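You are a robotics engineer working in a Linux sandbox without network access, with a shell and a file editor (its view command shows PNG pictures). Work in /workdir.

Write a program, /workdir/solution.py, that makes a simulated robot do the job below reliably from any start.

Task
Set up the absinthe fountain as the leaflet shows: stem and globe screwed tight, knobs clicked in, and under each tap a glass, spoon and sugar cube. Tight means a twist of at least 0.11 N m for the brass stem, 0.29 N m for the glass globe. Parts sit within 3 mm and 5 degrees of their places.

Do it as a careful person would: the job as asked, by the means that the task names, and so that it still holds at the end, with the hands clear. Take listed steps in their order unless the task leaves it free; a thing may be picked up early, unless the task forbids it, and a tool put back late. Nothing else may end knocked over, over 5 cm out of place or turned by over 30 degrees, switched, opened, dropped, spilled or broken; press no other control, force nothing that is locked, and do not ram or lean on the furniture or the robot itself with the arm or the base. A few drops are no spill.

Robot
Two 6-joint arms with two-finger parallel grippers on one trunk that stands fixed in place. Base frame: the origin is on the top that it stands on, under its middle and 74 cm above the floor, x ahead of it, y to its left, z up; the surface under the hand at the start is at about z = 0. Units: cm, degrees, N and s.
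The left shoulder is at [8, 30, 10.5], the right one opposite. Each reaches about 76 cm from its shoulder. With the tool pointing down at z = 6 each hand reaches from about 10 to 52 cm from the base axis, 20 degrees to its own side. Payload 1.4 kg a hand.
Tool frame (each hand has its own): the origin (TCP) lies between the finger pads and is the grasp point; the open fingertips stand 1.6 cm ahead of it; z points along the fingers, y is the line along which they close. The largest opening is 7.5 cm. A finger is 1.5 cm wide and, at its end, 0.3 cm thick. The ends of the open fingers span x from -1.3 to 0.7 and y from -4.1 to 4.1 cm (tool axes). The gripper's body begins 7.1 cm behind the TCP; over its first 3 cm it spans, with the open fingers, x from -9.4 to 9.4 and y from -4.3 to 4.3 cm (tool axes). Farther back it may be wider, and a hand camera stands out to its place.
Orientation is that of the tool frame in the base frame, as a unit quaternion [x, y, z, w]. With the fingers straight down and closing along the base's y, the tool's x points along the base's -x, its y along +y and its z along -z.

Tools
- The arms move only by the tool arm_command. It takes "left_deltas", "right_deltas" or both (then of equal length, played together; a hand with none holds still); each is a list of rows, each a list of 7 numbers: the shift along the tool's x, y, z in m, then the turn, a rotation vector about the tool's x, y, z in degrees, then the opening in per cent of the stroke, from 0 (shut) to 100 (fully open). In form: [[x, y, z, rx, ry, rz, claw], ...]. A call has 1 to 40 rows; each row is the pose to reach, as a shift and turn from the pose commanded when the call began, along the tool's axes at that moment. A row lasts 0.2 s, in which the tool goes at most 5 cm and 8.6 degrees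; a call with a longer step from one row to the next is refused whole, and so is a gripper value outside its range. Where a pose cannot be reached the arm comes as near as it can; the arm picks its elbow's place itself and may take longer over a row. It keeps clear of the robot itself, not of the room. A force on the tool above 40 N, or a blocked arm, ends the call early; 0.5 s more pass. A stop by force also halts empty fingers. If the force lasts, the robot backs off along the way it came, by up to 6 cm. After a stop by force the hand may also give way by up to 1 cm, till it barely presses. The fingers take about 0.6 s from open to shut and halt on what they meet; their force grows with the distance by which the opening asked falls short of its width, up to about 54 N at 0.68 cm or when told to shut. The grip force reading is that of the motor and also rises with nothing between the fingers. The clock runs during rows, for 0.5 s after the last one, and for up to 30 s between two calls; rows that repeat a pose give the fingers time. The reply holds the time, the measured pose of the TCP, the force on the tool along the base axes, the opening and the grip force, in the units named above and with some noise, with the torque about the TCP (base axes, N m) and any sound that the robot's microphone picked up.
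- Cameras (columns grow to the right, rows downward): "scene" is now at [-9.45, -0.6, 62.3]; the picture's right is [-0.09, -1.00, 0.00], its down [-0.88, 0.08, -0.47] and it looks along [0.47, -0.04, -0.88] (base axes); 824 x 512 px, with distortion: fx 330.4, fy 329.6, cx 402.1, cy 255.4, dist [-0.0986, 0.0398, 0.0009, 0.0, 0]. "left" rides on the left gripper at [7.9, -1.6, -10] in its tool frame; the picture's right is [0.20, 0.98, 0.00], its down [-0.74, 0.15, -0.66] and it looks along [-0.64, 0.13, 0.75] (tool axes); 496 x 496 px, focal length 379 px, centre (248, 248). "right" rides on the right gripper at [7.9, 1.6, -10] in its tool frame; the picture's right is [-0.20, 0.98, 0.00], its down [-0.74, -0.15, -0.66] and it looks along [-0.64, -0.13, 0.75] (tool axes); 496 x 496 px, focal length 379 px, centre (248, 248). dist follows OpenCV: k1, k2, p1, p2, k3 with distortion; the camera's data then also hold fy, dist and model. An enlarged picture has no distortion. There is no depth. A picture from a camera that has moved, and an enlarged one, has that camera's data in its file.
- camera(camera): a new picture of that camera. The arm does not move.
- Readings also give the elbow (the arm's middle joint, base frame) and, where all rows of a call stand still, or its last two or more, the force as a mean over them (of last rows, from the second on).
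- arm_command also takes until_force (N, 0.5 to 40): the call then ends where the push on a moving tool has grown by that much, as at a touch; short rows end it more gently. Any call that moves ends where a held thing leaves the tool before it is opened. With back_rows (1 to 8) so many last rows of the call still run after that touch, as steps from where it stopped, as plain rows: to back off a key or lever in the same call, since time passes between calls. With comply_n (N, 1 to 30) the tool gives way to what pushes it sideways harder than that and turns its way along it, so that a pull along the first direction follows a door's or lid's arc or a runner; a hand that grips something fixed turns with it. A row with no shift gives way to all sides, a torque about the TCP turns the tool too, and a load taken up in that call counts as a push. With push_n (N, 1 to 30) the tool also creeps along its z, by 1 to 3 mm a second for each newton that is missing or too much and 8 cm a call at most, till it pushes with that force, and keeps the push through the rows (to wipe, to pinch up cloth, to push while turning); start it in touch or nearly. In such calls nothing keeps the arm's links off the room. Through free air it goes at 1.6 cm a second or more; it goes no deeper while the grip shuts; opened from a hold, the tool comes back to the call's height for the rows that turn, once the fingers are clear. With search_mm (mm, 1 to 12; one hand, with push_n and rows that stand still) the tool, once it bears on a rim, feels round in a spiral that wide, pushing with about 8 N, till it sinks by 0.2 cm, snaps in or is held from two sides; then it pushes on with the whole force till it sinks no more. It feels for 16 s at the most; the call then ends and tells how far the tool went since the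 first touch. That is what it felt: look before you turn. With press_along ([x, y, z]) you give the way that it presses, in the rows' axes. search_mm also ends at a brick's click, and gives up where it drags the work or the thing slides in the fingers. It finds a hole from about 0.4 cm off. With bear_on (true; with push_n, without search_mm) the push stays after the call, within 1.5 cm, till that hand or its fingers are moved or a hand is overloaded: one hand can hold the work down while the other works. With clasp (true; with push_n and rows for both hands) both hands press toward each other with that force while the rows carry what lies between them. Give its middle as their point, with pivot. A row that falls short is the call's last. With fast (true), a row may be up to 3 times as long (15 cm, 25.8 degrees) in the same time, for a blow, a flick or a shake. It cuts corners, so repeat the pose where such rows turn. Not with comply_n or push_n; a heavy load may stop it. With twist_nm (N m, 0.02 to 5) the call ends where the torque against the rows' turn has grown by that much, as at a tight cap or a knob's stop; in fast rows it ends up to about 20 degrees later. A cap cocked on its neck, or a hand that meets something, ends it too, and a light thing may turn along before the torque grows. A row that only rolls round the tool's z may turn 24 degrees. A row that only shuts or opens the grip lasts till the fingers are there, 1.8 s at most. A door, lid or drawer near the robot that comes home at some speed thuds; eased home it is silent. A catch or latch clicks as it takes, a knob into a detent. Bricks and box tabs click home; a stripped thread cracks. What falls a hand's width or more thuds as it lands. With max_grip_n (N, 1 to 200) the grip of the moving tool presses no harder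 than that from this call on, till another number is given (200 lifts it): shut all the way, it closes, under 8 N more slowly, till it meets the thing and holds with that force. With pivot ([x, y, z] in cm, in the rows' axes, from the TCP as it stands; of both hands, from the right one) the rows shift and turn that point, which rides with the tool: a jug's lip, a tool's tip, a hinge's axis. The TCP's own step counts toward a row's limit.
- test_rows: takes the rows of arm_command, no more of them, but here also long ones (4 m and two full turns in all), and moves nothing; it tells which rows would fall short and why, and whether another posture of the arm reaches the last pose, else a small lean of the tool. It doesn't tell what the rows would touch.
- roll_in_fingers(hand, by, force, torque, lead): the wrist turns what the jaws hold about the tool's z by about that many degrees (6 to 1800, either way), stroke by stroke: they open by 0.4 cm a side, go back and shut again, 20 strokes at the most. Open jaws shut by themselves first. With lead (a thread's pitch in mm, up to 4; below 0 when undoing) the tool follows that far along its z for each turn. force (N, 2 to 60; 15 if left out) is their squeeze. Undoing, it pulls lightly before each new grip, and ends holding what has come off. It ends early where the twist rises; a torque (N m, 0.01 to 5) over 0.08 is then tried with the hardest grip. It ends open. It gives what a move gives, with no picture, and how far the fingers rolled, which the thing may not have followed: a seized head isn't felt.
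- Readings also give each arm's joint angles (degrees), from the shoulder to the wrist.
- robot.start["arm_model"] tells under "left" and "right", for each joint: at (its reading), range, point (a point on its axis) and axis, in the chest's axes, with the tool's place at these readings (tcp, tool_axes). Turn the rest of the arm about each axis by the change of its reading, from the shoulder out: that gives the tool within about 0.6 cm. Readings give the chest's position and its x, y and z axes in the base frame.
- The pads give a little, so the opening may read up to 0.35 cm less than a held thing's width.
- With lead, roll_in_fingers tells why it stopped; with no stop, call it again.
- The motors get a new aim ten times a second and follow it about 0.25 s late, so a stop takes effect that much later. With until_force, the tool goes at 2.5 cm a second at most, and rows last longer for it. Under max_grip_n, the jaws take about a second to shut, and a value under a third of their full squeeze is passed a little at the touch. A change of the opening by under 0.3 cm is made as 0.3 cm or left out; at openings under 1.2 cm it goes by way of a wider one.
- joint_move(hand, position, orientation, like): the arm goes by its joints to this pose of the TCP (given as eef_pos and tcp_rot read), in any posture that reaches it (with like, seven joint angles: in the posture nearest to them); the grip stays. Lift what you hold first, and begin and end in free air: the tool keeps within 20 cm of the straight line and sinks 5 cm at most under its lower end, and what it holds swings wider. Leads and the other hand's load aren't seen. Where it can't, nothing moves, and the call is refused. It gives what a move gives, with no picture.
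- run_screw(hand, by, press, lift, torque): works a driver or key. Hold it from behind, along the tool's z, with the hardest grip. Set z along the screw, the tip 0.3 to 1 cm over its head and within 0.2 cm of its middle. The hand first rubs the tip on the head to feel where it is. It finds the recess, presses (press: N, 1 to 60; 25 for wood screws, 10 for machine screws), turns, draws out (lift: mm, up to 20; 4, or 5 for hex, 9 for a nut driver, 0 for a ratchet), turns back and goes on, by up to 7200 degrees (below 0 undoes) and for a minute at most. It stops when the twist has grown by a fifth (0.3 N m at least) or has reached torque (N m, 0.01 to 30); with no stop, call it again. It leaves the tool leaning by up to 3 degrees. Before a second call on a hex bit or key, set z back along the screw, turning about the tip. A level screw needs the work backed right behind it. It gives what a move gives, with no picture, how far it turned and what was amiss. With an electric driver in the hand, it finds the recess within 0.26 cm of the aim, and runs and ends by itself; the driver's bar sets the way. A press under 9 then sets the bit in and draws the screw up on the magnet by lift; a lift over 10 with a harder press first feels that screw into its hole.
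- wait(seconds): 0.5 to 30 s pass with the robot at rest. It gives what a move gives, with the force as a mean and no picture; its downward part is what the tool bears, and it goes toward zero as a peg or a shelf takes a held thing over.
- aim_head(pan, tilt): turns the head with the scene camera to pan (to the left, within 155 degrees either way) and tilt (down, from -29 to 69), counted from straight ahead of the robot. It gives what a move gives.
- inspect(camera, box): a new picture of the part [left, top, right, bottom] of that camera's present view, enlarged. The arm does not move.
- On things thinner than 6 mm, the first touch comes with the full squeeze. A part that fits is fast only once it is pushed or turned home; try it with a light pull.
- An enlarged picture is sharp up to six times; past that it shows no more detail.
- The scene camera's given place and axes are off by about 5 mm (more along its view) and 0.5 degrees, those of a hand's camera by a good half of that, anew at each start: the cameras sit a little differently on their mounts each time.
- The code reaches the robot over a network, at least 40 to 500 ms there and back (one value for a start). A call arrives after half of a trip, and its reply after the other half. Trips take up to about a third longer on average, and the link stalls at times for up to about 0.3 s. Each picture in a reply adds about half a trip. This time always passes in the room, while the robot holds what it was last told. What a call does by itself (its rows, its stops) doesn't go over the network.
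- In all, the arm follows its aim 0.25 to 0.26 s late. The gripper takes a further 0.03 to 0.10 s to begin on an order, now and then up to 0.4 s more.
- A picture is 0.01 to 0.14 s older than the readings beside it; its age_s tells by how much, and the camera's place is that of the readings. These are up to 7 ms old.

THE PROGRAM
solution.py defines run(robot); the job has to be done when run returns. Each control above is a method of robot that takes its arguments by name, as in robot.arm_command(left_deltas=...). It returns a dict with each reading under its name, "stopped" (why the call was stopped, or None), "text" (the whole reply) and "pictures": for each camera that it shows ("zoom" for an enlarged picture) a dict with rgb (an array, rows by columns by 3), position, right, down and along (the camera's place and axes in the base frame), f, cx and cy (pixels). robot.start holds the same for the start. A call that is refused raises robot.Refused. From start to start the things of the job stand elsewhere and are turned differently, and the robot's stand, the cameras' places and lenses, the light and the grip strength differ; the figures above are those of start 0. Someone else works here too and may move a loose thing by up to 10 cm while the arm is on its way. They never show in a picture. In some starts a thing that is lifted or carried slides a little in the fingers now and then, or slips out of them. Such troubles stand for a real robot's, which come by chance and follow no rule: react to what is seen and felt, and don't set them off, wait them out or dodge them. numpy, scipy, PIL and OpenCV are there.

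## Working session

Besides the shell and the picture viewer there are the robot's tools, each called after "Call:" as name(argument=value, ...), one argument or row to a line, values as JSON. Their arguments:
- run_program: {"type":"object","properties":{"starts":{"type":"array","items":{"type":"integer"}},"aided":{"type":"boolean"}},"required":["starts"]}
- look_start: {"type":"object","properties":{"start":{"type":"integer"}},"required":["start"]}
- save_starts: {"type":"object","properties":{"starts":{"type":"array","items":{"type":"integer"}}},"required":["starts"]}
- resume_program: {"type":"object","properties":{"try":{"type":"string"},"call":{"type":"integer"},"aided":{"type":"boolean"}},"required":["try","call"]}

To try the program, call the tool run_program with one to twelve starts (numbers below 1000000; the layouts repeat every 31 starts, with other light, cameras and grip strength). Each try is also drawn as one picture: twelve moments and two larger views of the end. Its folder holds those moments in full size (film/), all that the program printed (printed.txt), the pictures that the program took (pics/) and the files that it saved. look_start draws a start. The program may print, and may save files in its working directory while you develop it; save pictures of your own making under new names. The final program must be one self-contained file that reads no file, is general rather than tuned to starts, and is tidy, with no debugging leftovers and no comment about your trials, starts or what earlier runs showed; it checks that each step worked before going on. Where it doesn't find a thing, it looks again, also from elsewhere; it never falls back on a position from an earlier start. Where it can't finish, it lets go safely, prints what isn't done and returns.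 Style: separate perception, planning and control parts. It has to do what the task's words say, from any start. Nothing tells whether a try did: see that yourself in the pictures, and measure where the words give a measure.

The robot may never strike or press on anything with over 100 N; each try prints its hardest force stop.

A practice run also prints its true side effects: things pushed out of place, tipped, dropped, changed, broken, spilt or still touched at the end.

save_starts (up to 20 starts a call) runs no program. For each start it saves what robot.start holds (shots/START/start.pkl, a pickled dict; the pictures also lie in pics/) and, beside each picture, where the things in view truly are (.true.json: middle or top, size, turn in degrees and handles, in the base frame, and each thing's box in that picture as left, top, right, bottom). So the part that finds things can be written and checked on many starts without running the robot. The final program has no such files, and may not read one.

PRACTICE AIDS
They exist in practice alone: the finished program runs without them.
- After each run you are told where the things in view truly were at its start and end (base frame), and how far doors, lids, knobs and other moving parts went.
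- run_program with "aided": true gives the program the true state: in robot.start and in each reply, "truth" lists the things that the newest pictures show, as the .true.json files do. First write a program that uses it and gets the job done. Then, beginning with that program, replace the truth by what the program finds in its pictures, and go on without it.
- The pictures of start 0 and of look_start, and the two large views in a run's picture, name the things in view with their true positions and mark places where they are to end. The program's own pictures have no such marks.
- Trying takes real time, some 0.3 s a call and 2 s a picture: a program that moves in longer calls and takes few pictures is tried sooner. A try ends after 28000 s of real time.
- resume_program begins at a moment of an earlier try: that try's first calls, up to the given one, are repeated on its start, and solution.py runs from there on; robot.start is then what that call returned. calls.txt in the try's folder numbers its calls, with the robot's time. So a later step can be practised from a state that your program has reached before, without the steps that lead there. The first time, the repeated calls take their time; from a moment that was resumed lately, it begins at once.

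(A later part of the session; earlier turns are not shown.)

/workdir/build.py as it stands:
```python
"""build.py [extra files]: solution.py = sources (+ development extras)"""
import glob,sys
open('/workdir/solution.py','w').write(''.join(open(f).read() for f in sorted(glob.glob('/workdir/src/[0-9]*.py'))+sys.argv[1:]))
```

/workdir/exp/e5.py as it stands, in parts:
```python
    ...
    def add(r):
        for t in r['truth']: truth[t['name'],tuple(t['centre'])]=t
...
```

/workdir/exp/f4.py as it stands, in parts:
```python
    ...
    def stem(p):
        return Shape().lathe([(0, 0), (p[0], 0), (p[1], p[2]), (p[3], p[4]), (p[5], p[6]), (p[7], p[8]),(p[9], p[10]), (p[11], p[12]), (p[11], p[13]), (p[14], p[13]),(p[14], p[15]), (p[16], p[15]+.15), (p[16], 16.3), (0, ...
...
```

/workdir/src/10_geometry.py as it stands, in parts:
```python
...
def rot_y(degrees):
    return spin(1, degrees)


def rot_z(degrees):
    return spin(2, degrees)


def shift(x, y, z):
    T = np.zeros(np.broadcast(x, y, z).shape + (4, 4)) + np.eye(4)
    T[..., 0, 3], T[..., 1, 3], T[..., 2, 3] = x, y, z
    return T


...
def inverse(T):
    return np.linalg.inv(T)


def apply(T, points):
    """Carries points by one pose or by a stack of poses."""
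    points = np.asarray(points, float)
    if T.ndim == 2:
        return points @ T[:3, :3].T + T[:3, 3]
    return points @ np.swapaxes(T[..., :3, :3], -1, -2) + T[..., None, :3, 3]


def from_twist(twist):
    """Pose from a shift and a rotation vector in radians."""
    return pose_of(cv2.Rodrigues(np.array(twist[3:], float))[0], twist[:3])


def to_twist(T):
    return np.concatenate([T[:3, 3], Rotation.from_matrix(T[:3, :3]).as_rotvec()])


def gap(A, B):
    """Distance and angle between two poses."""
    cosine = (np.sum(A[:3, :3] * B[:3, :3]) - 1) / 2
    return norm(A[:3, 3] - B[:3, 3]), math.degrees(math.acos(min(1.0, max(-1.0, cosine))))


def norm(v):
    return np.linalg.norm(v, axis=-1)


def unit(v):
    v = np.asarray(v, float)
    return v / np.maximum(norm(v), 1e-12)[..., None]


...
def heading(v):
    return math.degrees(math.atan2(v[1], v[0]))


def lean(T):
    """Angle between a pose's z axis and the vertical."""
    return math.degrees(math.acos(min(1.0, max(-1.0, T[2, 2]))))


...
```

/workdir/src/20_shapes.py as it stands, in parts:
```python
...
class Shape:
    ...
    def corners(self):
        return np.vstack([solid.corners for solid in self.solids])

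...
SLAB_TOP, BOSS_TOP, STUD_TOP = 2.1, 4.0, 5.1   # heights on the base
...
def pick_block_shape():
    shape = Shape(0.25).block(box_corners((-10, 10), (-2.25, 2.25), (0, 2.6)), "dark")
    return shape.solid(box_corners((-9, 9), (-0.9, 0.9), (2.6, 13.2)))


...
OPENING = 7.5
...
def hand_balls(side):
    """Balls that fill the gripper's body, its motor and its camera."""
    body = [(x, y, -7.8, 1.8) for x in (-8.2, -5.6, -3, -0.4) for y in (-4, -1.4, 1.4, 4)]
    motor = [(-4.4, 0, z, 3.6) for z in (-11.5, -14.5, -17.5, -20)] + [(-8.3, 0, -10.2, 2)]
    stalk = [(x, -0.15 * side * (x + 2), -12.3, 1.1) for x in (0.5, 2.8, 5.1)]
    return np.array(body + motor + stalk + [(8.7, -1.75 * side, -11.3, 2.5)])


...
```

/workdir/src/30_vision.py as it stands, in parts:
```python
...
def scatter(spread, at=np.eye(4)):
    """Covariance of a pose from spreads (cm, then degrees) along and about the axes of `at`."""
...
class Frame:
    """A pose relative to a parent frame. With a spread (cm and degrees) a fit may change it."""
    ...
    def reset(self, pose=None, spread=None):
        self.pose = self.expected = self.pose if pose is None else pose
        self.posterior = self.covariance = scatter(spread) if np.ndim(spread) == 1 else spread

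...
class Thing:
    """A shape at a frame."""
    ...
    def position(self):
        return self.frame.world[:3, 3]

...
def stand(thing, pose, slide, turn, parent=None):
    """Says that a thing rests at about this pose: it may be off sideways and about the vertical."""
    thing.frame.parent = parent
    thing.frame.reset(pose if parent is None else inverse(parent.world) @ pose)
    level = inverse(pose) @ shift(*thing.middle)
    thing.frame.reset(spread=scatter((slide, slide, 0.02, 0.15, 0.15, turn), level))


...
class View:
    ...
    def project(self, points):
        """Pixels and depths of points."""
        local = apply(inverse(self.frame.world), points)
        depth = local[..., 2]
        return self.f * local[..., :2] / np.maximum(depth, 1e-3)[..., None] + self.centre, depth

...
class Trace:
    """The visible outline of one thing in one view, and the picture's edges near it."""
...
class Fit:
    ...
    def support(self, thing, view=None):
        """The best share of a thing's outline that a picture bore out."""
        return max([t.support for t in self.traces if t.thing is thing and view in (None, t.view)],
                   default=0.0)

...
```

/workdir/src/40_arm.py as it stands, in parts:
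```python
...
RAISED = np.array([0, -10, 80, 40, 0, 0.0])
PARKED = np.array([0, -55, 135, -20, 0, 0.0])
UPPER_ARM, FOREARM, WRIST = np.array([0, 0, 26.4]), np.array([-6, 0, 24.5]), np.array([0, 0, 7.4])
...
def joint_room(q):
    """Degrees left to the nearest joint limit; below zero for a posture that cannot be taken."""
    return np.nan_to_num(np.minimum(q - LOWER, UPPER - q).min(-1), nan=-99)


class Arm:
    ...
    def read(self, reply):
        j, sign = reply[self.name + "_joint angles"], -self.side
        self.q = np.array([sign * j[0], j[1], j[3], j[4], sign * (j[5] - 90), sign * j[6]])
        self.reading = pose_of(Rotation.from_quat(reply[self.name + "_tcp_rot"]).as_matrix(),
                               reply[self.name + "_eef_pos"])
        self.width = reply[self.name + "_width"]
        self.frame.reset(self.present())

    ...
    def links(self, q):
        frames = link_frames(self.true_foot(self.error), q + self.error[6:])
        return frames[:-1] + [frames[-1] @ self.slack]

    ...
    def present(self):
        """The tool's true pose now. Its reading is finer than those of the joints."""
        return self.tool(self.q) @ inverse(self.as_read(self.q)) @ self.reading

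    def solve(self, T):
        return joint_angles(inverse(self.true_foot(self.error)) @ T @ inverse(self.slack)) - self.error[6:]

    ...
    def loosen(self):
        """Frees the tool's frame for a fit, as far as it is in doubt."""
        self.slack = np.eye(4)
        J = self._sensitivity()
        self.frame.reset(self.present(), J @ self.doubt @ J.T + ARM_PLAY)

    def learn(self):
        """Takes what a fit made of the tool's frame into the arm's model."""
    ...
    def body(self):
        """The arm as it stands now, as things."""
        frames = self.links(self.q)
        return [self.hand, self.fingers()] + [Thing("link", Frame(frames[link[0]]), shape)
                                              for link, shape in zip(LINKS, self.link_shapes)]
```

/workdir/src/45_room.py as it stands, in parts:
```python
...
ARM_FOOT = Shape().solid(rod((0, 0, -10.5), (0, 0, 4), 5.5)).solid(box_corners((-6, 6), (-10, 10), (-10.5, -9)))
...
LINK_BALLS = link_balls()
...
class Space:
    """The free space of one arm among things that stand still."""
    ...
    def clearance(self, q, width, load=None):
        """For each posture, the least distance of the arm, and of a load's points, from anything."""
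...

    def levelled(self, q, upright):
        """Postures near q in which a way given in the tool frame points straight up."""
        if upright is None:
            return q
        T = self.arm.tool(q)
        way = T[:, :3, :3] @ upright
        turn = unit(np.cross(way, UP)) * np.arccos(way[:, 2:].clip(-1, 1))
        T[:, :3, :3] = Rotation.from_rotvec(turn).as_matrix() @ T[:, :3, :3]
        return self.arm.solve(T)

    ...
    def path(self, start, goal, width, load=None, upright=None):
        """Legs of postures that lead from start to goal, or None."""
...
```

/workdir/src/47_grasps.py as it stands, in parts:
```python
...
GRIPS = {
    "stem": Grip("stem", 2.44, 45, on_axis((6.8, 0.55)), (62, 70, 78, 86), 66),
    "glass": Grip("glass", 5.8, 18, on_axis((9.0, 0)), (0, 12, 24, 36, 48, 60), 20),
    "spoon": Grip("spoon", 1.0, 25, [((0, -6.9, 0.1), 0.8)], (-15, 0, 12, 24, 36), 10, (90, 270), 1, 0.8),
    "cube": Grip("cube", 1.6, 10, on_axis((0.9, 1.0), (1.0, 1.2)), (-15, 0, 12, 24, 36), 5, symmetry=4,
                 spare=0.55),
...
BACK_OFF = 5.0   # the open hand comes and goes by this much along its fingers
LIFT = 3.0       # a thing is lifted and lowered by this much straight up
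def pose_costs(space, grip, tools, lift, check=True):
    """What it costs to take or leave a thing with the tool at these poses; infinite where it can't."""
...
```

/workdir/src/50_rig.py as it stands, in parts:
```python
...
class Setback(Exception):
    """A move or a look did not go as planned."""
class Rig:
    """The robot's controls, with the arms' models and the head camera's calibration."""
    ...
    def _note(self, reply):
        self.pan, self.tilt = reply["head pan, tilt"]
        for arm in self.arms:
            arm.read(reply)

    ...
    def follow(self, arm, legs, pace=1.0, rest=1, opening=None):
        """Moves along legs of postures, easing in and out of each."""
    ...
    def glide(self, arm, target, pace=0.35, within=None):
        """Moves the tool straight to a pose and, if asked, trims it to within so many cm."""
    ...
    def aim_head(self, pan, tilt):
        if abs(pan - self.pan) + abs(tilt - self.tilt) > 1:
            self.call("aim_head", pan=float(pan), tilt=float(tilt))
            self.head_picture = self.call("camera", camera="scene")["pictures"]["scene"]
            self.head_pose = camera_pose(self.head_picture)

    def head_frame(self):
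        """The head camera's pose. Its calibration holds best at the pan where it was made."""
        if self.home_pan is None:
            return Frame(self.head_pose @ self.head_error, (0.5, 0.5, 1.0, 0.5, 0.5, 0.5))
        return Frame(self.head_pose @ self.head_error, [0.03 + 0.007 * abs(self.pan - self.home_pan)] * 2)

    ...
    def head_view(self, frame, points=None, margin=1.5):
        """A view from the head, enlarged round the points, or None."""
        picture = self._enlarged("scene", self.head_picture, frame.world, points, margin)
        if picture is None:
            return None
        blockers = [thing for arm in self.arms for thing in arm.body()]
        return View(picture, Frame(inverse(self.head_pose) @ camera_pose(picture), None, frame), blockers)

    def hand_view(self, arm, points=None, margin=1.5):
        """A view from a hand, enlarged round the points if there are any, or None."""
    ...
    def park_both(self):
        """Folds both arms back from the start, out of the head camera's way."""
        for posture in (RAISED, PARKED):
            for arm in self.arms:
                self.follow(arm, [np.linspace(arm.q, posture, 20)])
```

View /workdir/pics/a.png

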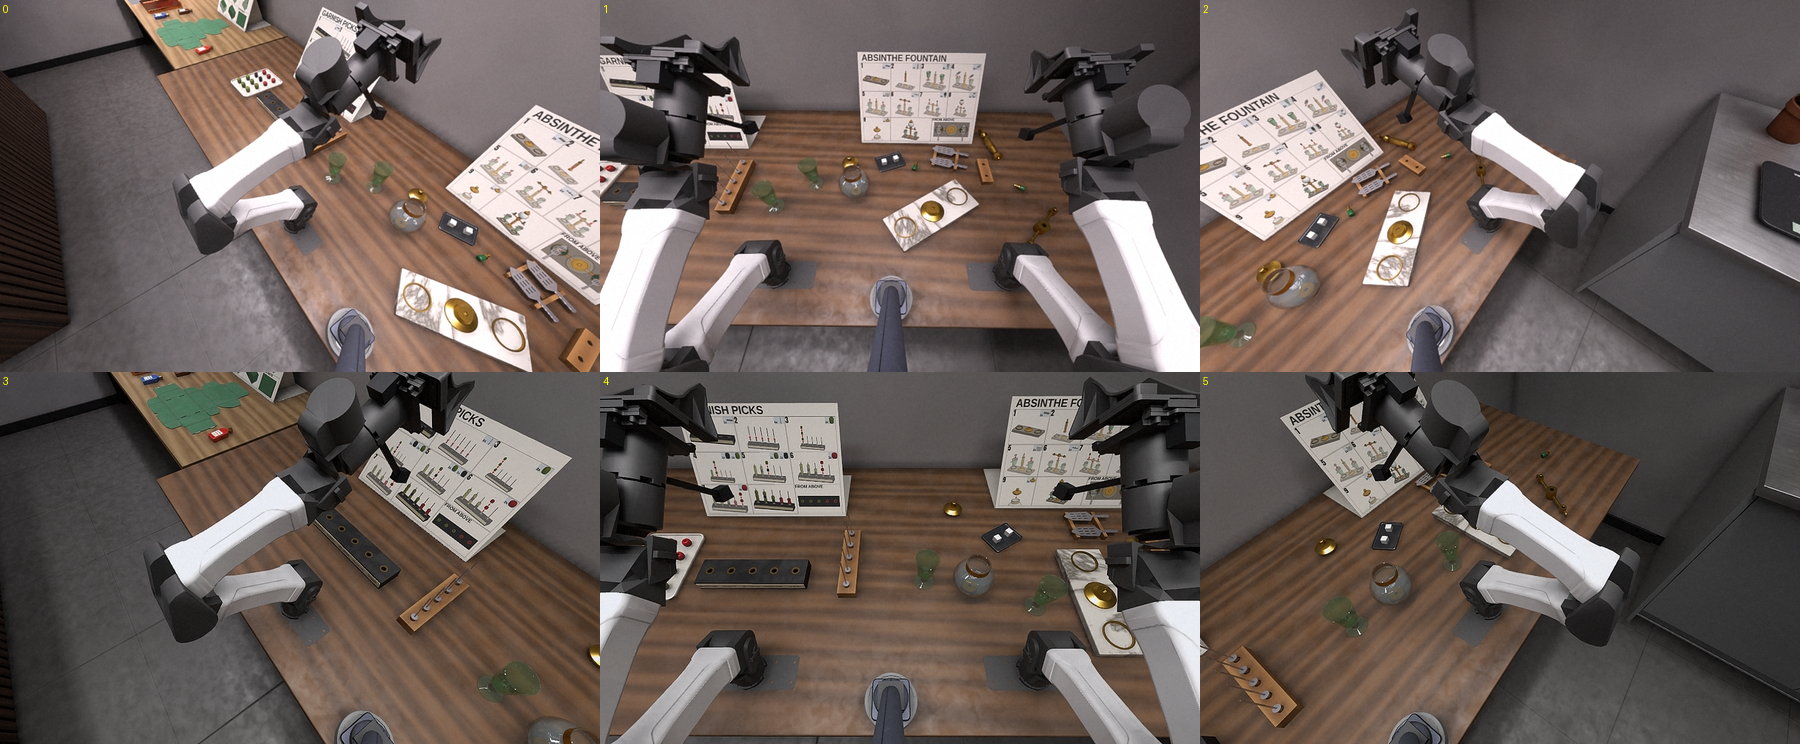

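```bash
cd /workdir; sed -i 's/PARKED = np.array(\[0, -55, 135, -20, 0, 0.0\])/PARKED = np.array([0, -24, 76, -14, 0, 0.0])/' src/40_arm.py; sed -i 's/(0, 2.6)), "dark")/(0, 2.6)), "wood")/' src/20_shapes.py
python - <<'E'
s=open('src/45_room.py').read()
s=s.replace('''    def levelled(self, q, upright):''','''    def shades(self, q, point, eye):
        """In which postures the arm hides a point from an eye."""
        frames, hand = self.arm.links(q), hand_balls(self.arm.side)
        centres = [apply(frames[-1], hand[:, :3])] + [apply(frames[link], c) for link, c, _ in LINK_BALLS]
        radii = np.concatenate([hand[:, 3]] + [r for _, _, r in LINK_BALLS])
        return (norm(np.cross(np.concatenate(centres, 1) - point, unit(eye - point))) < radii + 0.5).any(1)

    def levelled(self, q, upright):''')
open('src/45_room.py','w').write(s)
E
cat > src/55_hands.py <<'E'


# ------------------------------------------------------------------------------------------------
# Control: looking, taking, carrying and letting go
# ------------------------------------------------------------------------------------------------

class Goal:
    """Where a part is to go, in the base's frame; it comes straight down from `lift` above."""

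    def __init__(self, base, pose, lift=LIFT, stroke=0):
        self.base, self.local, self.lift, self.stroke = base, pose, lift, stroke

    @property
    def pose(self):
        return self.local if self.base is None else self.base.pose @ self.local


class Hands:
    """Moves things about, steered by the cameras."""

    def __init__(self, rig, things):
        self.rig, self.things = rig, things
        self.base = next(thing for thing in things if thing.kind == "base")
        self.calibrated = set()

    def space(self, arm, without=None):
        other = self.rig.other(arm)
        things = [thing for thing in self.things if thing is not without and thing is not arm.held]
        return Space(arm, things + other.body() + [Thing("foot", Frame(other.foot), ARM_FOOT)])

    # Looking

    def look(self, arm, wanted, points=None, head=True):
        """Fits the wanted things, and with them the hand's true pose, to new pictures."""
        arm.loosen()
        arm.lens.reset(spread=(0.02, 0.05))
        views = [self.rig.hand_view(arm)]
        if head and points is not None:
            views.append(self.rig.head_view(self.rig.head_frame(), points))
        fit = Fit([(view, thing) for view in views if view for thing in wanted], self.things)
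        arm.learn()
        arm.lens.reset(arm.lens.expected)
        for thing in wanted:
            if thing.frame.covariance is not None and thing is not self.base:
                thing.frame.reset(spread=thing.frame.posterior + scatter((0.02, 0.1)))
        self.base.frame.reset(self.base.frame.expected, self.base.frame.covariance)
        return fit

    def calibrate(self, arm):
        """Finds the hand camera's place from the fingers, and the arm's errors from views of the base."""
        random = np.random.default_rng(0)
        count, centre = 4000, self.base.middle
        tools = (rot_z(random.uniform(-180, 180, count)) @ rot_y(random.uniform(115, 185, count))
                 @ rot_z(random.normal(0, 12, count)))
        sight = tools[:, :3, :3] @ arm.mount[:3, :3] @ unit([0, -0.33, 1])
        reach = random.uniform(24, 60, count)
        tools[:, :3, 3] = centre - reach[:, None] * sight - tools[:, :3, :3] @ arm.mount[:3, 3]
        q = arm.solve(tools)
        good = (self.space(arm).clearance(q, OPENING) > 3.4) & (joint_room(q) > 6) & (sight[:, 2] < -0.3)
        q = q[good][np.argsort(reach[good])[:60]]
        visited, fingers = [], []
        for _ in range(5) if len(q) else ():
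            apart = [norm(q - v) for v in visited] or [-norm(q - q.mean(0))]
            visited.append(q[np.min(apart, 0).argmax()])
            self.travel(arm, visited[-1], opening=OPENING)
            arm.lens.reset(arm.lens.pose, (0.3, 0.25))
            view = self.rig.hand_view(arm)
            view.blockers = [arm.hand]
            if Fit([(view, arm.fingers())]).traces:
                fingers.append(to_twist(inverse(arm.mount) @ arm.lens.pose))
            arm.lens.reset(arm.mount @ from_twist(np.median(fingers or [np.zeros(6)], 0)))
            self.look(arm, [self.base])
        self.calibrated.add(arm)

    # Moving

    def travel(self, arm, goal, level=False, opening=None, pace=1.0):
        """Goes to a posture by a clear way; `level` keeps the held thing upright."""
        load = upright = None
        width = arm.width if arm.held else max(arm.width, opening or 0)
        if arm.held:
            load = apply(arm.held.frame.pose, arm.held.shape.skin)
            upright = arm.held.frame.pose[:3, 2] if level else None
        legs = self.space(arm).path(arm.solve(arm.present()), goal, width, load, upright)
        if legs is None:
            raise Setback(f"the {arm.name} arm has no clear way")
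        self.rig.follow(arm, legs, pace, 3, opening)

    def park(self, arm):
        if norm(arm.q - PARKED) > 8:
            self.travel(arm, PARKED)

    def bring_out(self, arm):
        self.park(self.rig.other(arm))
        if arm not in self.calibrated:
            self.calibrate(arm)

    def goal_costs(self, arm, thing, goal, grasps):
        """The cost of leaving a thing at its goal with each grasp, for each of its like turns."""
        space, grip, tools = self.space(arm, thing), GRIPS[thing.kind], goal.pose @ grasps
        costs = pose_costs(space, grip, tools, goal.lift)
        if goal.stroke:
            steps = [np.roll(np.isfinite(costs), k, 1) for k in range(1, 13)]
            run = np.cumprod(steps, 0).sum(0)
            costs = np.where(run >= goal.stroke, costs + 0.15 * (12 - run), np.inf)
        good = np.isfinite(costs)
        if good.any():
            q = arm.solve(tools[good])
            costs[good] += 1.5 * space.shades(q, goal.pose[:3, 3], self.rig.head_pose[:3, 3])
        return costs

    def choose(self, thing, goal):
        """The best arm and grasp to take a thing to its goal in one go, or None."""
        grip, options = GRIPS[thing.kind], []
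        for arm in self.rig.arms:
            here = pose_costs(self.space(arm, thing), grip, thing.pose @ grip.poses, LIFT)
            if np.isfinite(here).any():
                total = here.min(1) + self.goal_costs(arm, thing, goal, grip.poses).min(1) + grip.costs
                best = total.argmin()
                options.append((total[best], arm, grip.poses[best, here[best].argmin()]))
        cost, arm, grasp = min(options, key=lambda option: option[0], default=(np.inf, None, None))
        return (arm, grasp) if np.isfinite(cost) else None

    def take(self, thing, arm, grasp):
        """Takes a thing with a grasp and lifts it."""
        grip = GRIPS[thing.kind]
        self.bring_out(arm)
        self.travel(arm, arm.solve(thing.pose @ grasp @ shift(0, 0, -BACK_OFF)), opening=grip.opening)
        if not self.look(arm, [thing], thing.corners()).support(thing):
            raise Setback(f"the {thing.kind} is not where it was")
        self.rig.glide(arm, thing.pose @ grasp @ shift(0, 0, -BACK_OFF / 2))
        self.rig.glide(arm, thing.pose @ grasp, 0.25, 0.1)
        self.rig.grip(arm, 0, grip.force)
        if abs(arm.width - grip.width + 0.1) > 0.45:
            raise Setback(f"the fingers did not close on the {thing.kind}")
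        arm.held = thing
        thing.frame.pose, thing.frame.parent = inverse(arm.present()) @ thing.pose, arm.frame
        self.doubt_hold(arm, 0.2, 3)
        self.rig.glide(arm, shift(0, 0, LIFT) @ arm.present())

    def doubt_hold(self, arm, slide, turn):
        """Lets the next fit move the held thing in the fingers."""
        frame = arm.held.frame
        frame.reset(spread=scatter((slide, 0.1, slide, 1 + turn / 4, turn, 1 + turn / 4), inverse(frame.pose)))

    def carry(self, arm, goal):
        """Carries the held thing to above its goal, and returns the goal's pose as turned for the hand."""
        thing, grip = arm.held, GRIPS[arm.held.kind]
        grasp = inverse(thing.frame.pose)
        costs = self.goal_costs(arm, thing, goal, (grip.turns @ grasp)[None])[0]
        if not np.isfinite(costs).any():
            raise Setback(f"the {thing.kind} cannot be put in place as it is held")
        turned = Goal(goal.base, goal.local @ grip.turns[costs.argmin()], goal.lift, goal.stroke)
        level = max(lean(thing.pose), lean(goal.pose)) < 20
        self.travel(arm, arm.solve(shift(0, 0, goal.lift) @ turned.pose @ grasp), level, pace=0.7)
        self.doubt_hold(arm, 0.3, 5)
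        return turned

    def line_up(self, arm, goal, height, guides, within=0.08):
        """Brings the held thing to this height straight above its goal, as the cameras show it."""
        thing = arm.held
        for attempt in range(7):
            points = np.vstack([thing.corners(), apply(goal.pose, thing.shape.corners)])
            fit = self.look(arm, [thing] + guides, points)
            if not fit.support(thing):
                raise Setback(f"the {thing.kind} is not seen in the hand")
            aim = shift(0, 0, height) @ goal.pose
            distance, angle = gap(thing.pose, aim)
            if norm((thing.position - aim[:3, 3]) * [1, 1, 0.3]) < within * (1 + attempt / 6) and angle < 1.2:
                return
            self.rig.glide(arm, aim @ inverse(thing.frame.pose), 0.25, 0.06)
        raise Setback(f"the {thing.kind} could not be lined up")
E
cat > exp/harness.py <<'E'

# ---- development harness ----
import pickle,os,time,sys,traceback
np.set_printoptions(precision=2,suppress=True,linewidth=200)
KIND={'marble base':'base','brass stem':'stem','brass crossarm':'crossarm','green tap knob':'knob','absinthe glass':'glass','glass globe':'globe','brass lid':'lid','slotted spoon':'spoon','sugar cube':'cube','small wooden block':'block','spoon rest':'rest','sugar dish':'dish','pick block':'pick block'}
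class Spy:
    def __init__(s,robot): s.r=robot; s.start=robot.start; s.Refused=robot.Refused; s.n=0; s.truth=[]; s.last=robot.start; s.verbose=False
    def __getattr__(s,name):
        if name.startswith('__'): raise AttributeError(name)
        def f(**k):
            s.n+=1; r=getattr(s.r,name)(**k); s.last=r
            if r.get('truth'): s.truth=r['truth']
            if r.get('stopped'): print(f'   [{s.n}] stopped:',r['stopped'])
            if 'sound' in r and r['sound']: print(f'   [{s.n}] sound:',r['sound'])
            return r
        return f
def draw(view,things,others=()):
    im=view.rgb.copy()
    for th in things:
        t=Trace(view,th,list(others)+list(things),300)
        if len(t):
            for p,r in zip(view.project(t.points())[0]-.5,t.rim): cv2.circle(im,(int(p[0]*16),int(p[1]*16)),11,(0,255,255) if r else (255,0,255),-1,cv2.LINE_AA,4)
    return im
_Fit=Fit; SPY=None; T0=time.time()
class Fit(_Fit):
    quiet=False
    def __init__(s,pairs,others=(),**k):
        before={id(t):t.pose for _,t in pairs}; t0=time.time()
        super().__init__(pairs,others,**k)
        if SPY is None or Fit.quiet: return
        views=list({id(v):v for v,_ in pairs}.values()); os.makedirs('fits',exist_ok=True)
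        ims=[draw(v,[t for w,t in pairs if w is v],s.others) for v in views[:3]]; h=max(i.shape[0] for i in ims)
        cv2.imwrite(f'fits/{SPY.n:04d}.jpg',np.hstack([np.pad(i,((0,h-i.shape[0]),(0,0),(0,0))) for i in ims])[...,::-1])
        things=list({id(t):t for _,t in pairs}.values())
        print(f'   [{SPY.n}] fit {time.time()-t0:.1f}s',*[f"{t.kind} {'/'.join('%.2f'%s.support(t,v) for v in views)} moved {gap(before[id(t)],t.pose)[0]:.2f},{gap(before[id(t)],t.pose)[1]:.1f};" for t in things],*[f'tool {to_twist(inverse(a.frame.expected)@a.frame.pose)*[1,1,1,57,57,57]}' for a in RIG.arms if a.frame in s.frames])
def true_things(robot,rig):
    s=int(os.getcwd().split('start')[-1])%31
    truth=pickle.load(open(f'/workdir/data/survey{s}.pkl','rb'))[0]; things=[]
    for t in truth:
        k=KIND.get(t['name']); c=np.array(t['centre'])
        if k is None: continue
        if k in('stem','knob'): T=shift(*c)@rot_z(t['yaw'])@rot_y(t['tilt'])@shift(0,0,-t['size'][2]/2)
        else: T=shift(c[0],c[1],t['foot_top_z'][0])@rot_z(t['yaw'])@shift(0,2.38*(k=='spoon'),0)
        th=Thing(k,Frame()); stand(th,T,.1,1); things.append(th)
    y0=[t.position[1] for t in things if t.kind=='block'][0]
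    things.append(Thing('leaflet',Frame(shift(53,y0+22.5,0))))
    base=[t for t in things if t.kind=='base'][0]; base.frame.reset(spread=(.02,.05))
    rig.aim_head(heading(base.position-[-3,0,0]),55); F=rig.head_frame()
    Fit([(rig.head_view(F,base.corners()),base)]); rig.head_error=inverse(rig.head_pose)@F.pose; rig.home_pan=rig.pan; base.frame.reset(base.frame.expected,(.02,.05))
    Fit.quiet=True
    for th in things:
        if th.kind=='knob':
            V=rig.head_view(rig.head_frame(),th.corners()); best=(0,th.pose); c=th.middle
            for yaw in range(0,360,30) if V else ():
                stand(th,shift(*c)@rot_z(yaw)@rot_y(93)@shift(0,0,-1.8),.15,12); sp=Fit([(V,th)]).support(th)
                if sp>best[0]: best=(sp,th.pose)
            stand(th,best[1],.1,2)
    Fit.quiet=False
    return things
def save(name,*objs):
    r=RIG.robot; RIG.robot=None; pickle.dump((SPY.n,objs),open(f'{name}.pkl','wb')); RIG.robot=r; print(f'   [{SPY.n}] checkpoint',name)
def load(path,robot):
    global RIG,SPY
    SPY=Spy(robot); SPY.n,objs=pickle.load(open('/workdir/runs/'+path,'rb')); RIG=objs[0].rig; RIG.robot=SPY; RIG._note(robot.start); return objs
def begin(robot):
    global RIG,SPY
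    SPY=Spy(robot); RIG=Rig(SPY); RIG.park_both(); return Hands(RIG,true_things(robot,RIG))
def tr(name):
    SPY.camera(camera='scene'); return [(t['centre'],t['yaw'],t['tilt']) for t in SPY.truth if name in t['name']]
def feel(arm,r,tag=''):
    n=arm.name; print(f'   [{SPY.n}] {tag} tcp',arm.present()[:3,3],'F',r.get(n+'_mean force',r[n+'_contact_force']),'M',r[n+'_torque'],'w',arm.width,r[n+'_finger_force'])
if __name__ not in sys.modules or sys.modules[__name__].__dict__ is not globals():
    import types; _m=types.ModuleType(__name__); sys.modules[__name__]=_m; _m.__getattr__=lambda n: globals()[n] if n in globals() else (_ for _ in ()).throw(AttributeError(n))
E
cat > exp/e6.py <<'E'
def run(robot):
    H=begin(robot); stem=[t for t in H.things if t.kind=='stem'][0]
    goal=Goal(H.base,shift(0,0,STUD_TOP),LIFT,6)
    t=time.time(); arm,grasp=H.choose(stem,goal); print(arm.name,grasp,time.time()-t)
    H.take(stem,arm,grasp); print('error',arm.error,'lens',to_twist(inverse(arm.mount)@arm.lens.pose)); print(SPY.last['text'])
    H.look(arm,[stem],stem.corners()); print(stem.middle,tr('stem'))
    g=H.carry(arm,goal)
    H.line_up(arm,g,.6,[H.base]); print(stem.middle,lean(stem.pose),tr('stem'),H.base.position)
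    save('a',H,arm,stem,g)
E
python build.py exp/harness.py exp/e6.py; python - <<'E'
import pickle
for s in range(16):
    print(s,[(t['centre'][:2],t['yaw']) for t in pickle.load(open(f'/workdir/data/survey{s}.pkl','rb'))[0] if 'stem' in t['name']],end=';')
E
```

```text
0 [([54.3, -35.9], 14.0)];1 [([38.4, -41.0], -150.0)];2 [([14.5, 1.1], -97.0)];3 [([22.6, -20.9], 87.0)];4 [([22.8, -33.8], -27.0)];5 [([14.2, 1.0], 69.0)];6 [([18.1, -5.4], 19.0)];7 [([21.0, -42.1], 172.0)];8 [([15.6, -2.5], 60.0)];9 [([28.7, -11.3], -136.0)];10 [([15.1, -12.8], -98.0)];11 [([31.9, -65.3], 175.0)];12 [([20.1, -17.3], 143.0)];13 [([29.9, -2.7], 102.0)];14 [([14.2, 0.2], -109.0)];15 [([17.6, -15.2], 59.0)];
```

Call:
run_program(
  starts=[10],
  aided=true,
)

```text
start 10: the program crashed; ended at 18 s after 9 calls; force stops 0; side effects: none; picture: runs/012_start10/film.png
truly, at the start (base frame, cm): marble base middle [32.1, 2.1, 2.6], turned -85.0 degrees; brass crossarm middle [47.0, -32.7, 1.5], turned 170.0 degrees; brass lid middle [43.5, 20.7, 1.9], turned 91.0 degrees; absinthe glass middle [24.0, 23.9, 5.0], turned 120.0 degrees; slotted spoon middle [43.3, -10.0, 1.7], turned -1.0 degrees; sugar cube middle [47.6, 10.6, 1.2], turned -93.0 degrees; absinthe glass middle [10.1, 7.9, 5.0], turned -110.0 degrees; slotted spoon middle [49.1, -10.1, 1.7], turned -1.0 degrees; sugar cube middle [47.7, 6.2, 1.2], turned -83.0 degrees; brass stem middle [15.1, -12.8, 1.5], turned -98.0 degrees; green tap knob middle [29.6, -29.3, 0.9], turned 84.0 degrees; green tap knob middle [25.3, -17.6, 0.9], turned 167.0 degrees; glass globe middle [25.1, 36.0, 5.6], turned 16.0 degrees; small wooden block middle [40.5, -21.5, 1.0], turned 0.0 degrees; spoon rest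 middle [46.2, -8.7, 0.8], turned -91.0 degrees; sugar dish middle [47.6, 8.4, 0.4], turned -88.0 degrees
truly, at the end (base frame, cm): marble base middle [32.1, 2.1, 2.6], turned -85.0 degrees; brass crossarm middle [47.0, -32.7, 1.5], turned 170.0 degrees; brass lid middle [43.5, 20.7, 1.9], turned 91.0 degrees; absinthe glass middle [24.0, 23.9, 5.0], turned 120.0 degrees; slotted spoon middle [43.3, -10.0, 1.7], turned -1.0 degrees; sugar cube middle [47.6, 10.6, 1.2], turned -93.0 degrees; absinthe glass middle [10.1, 7.9, 5.0], turned -110.0 degrees; slotted spoon middle [49.1, -10.1, 1.7], turned -1.0 degrees; sugar cube middle [47.7, 6.2, 1.2], turned -83.0 degrees; brass stem middle [15.1, -12.8, 1.5], turned -98.0 degrees; green tap knob middle [29.6, -29.3, 0.9], turned 84.0 degrees; green tap knob middle [25.3, -17.6, 0.9], turned 167.0 degrees; glass globe middle [25.1, 36.0, 5.6], turned 16.0 degrees
   [7] fit 0.4s base 0.80 moved 0.00,0.0;
Traceback (most recent call last):
  File "solution.py", line 1538, in run
    t=time.time(); arm,grasp=H.choose(stem,goal); print(arm.name,grasp,time.time()-t)
                   ^^^^^^^^^
TypeError: cannot unpack non-iterable NoneType object
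```

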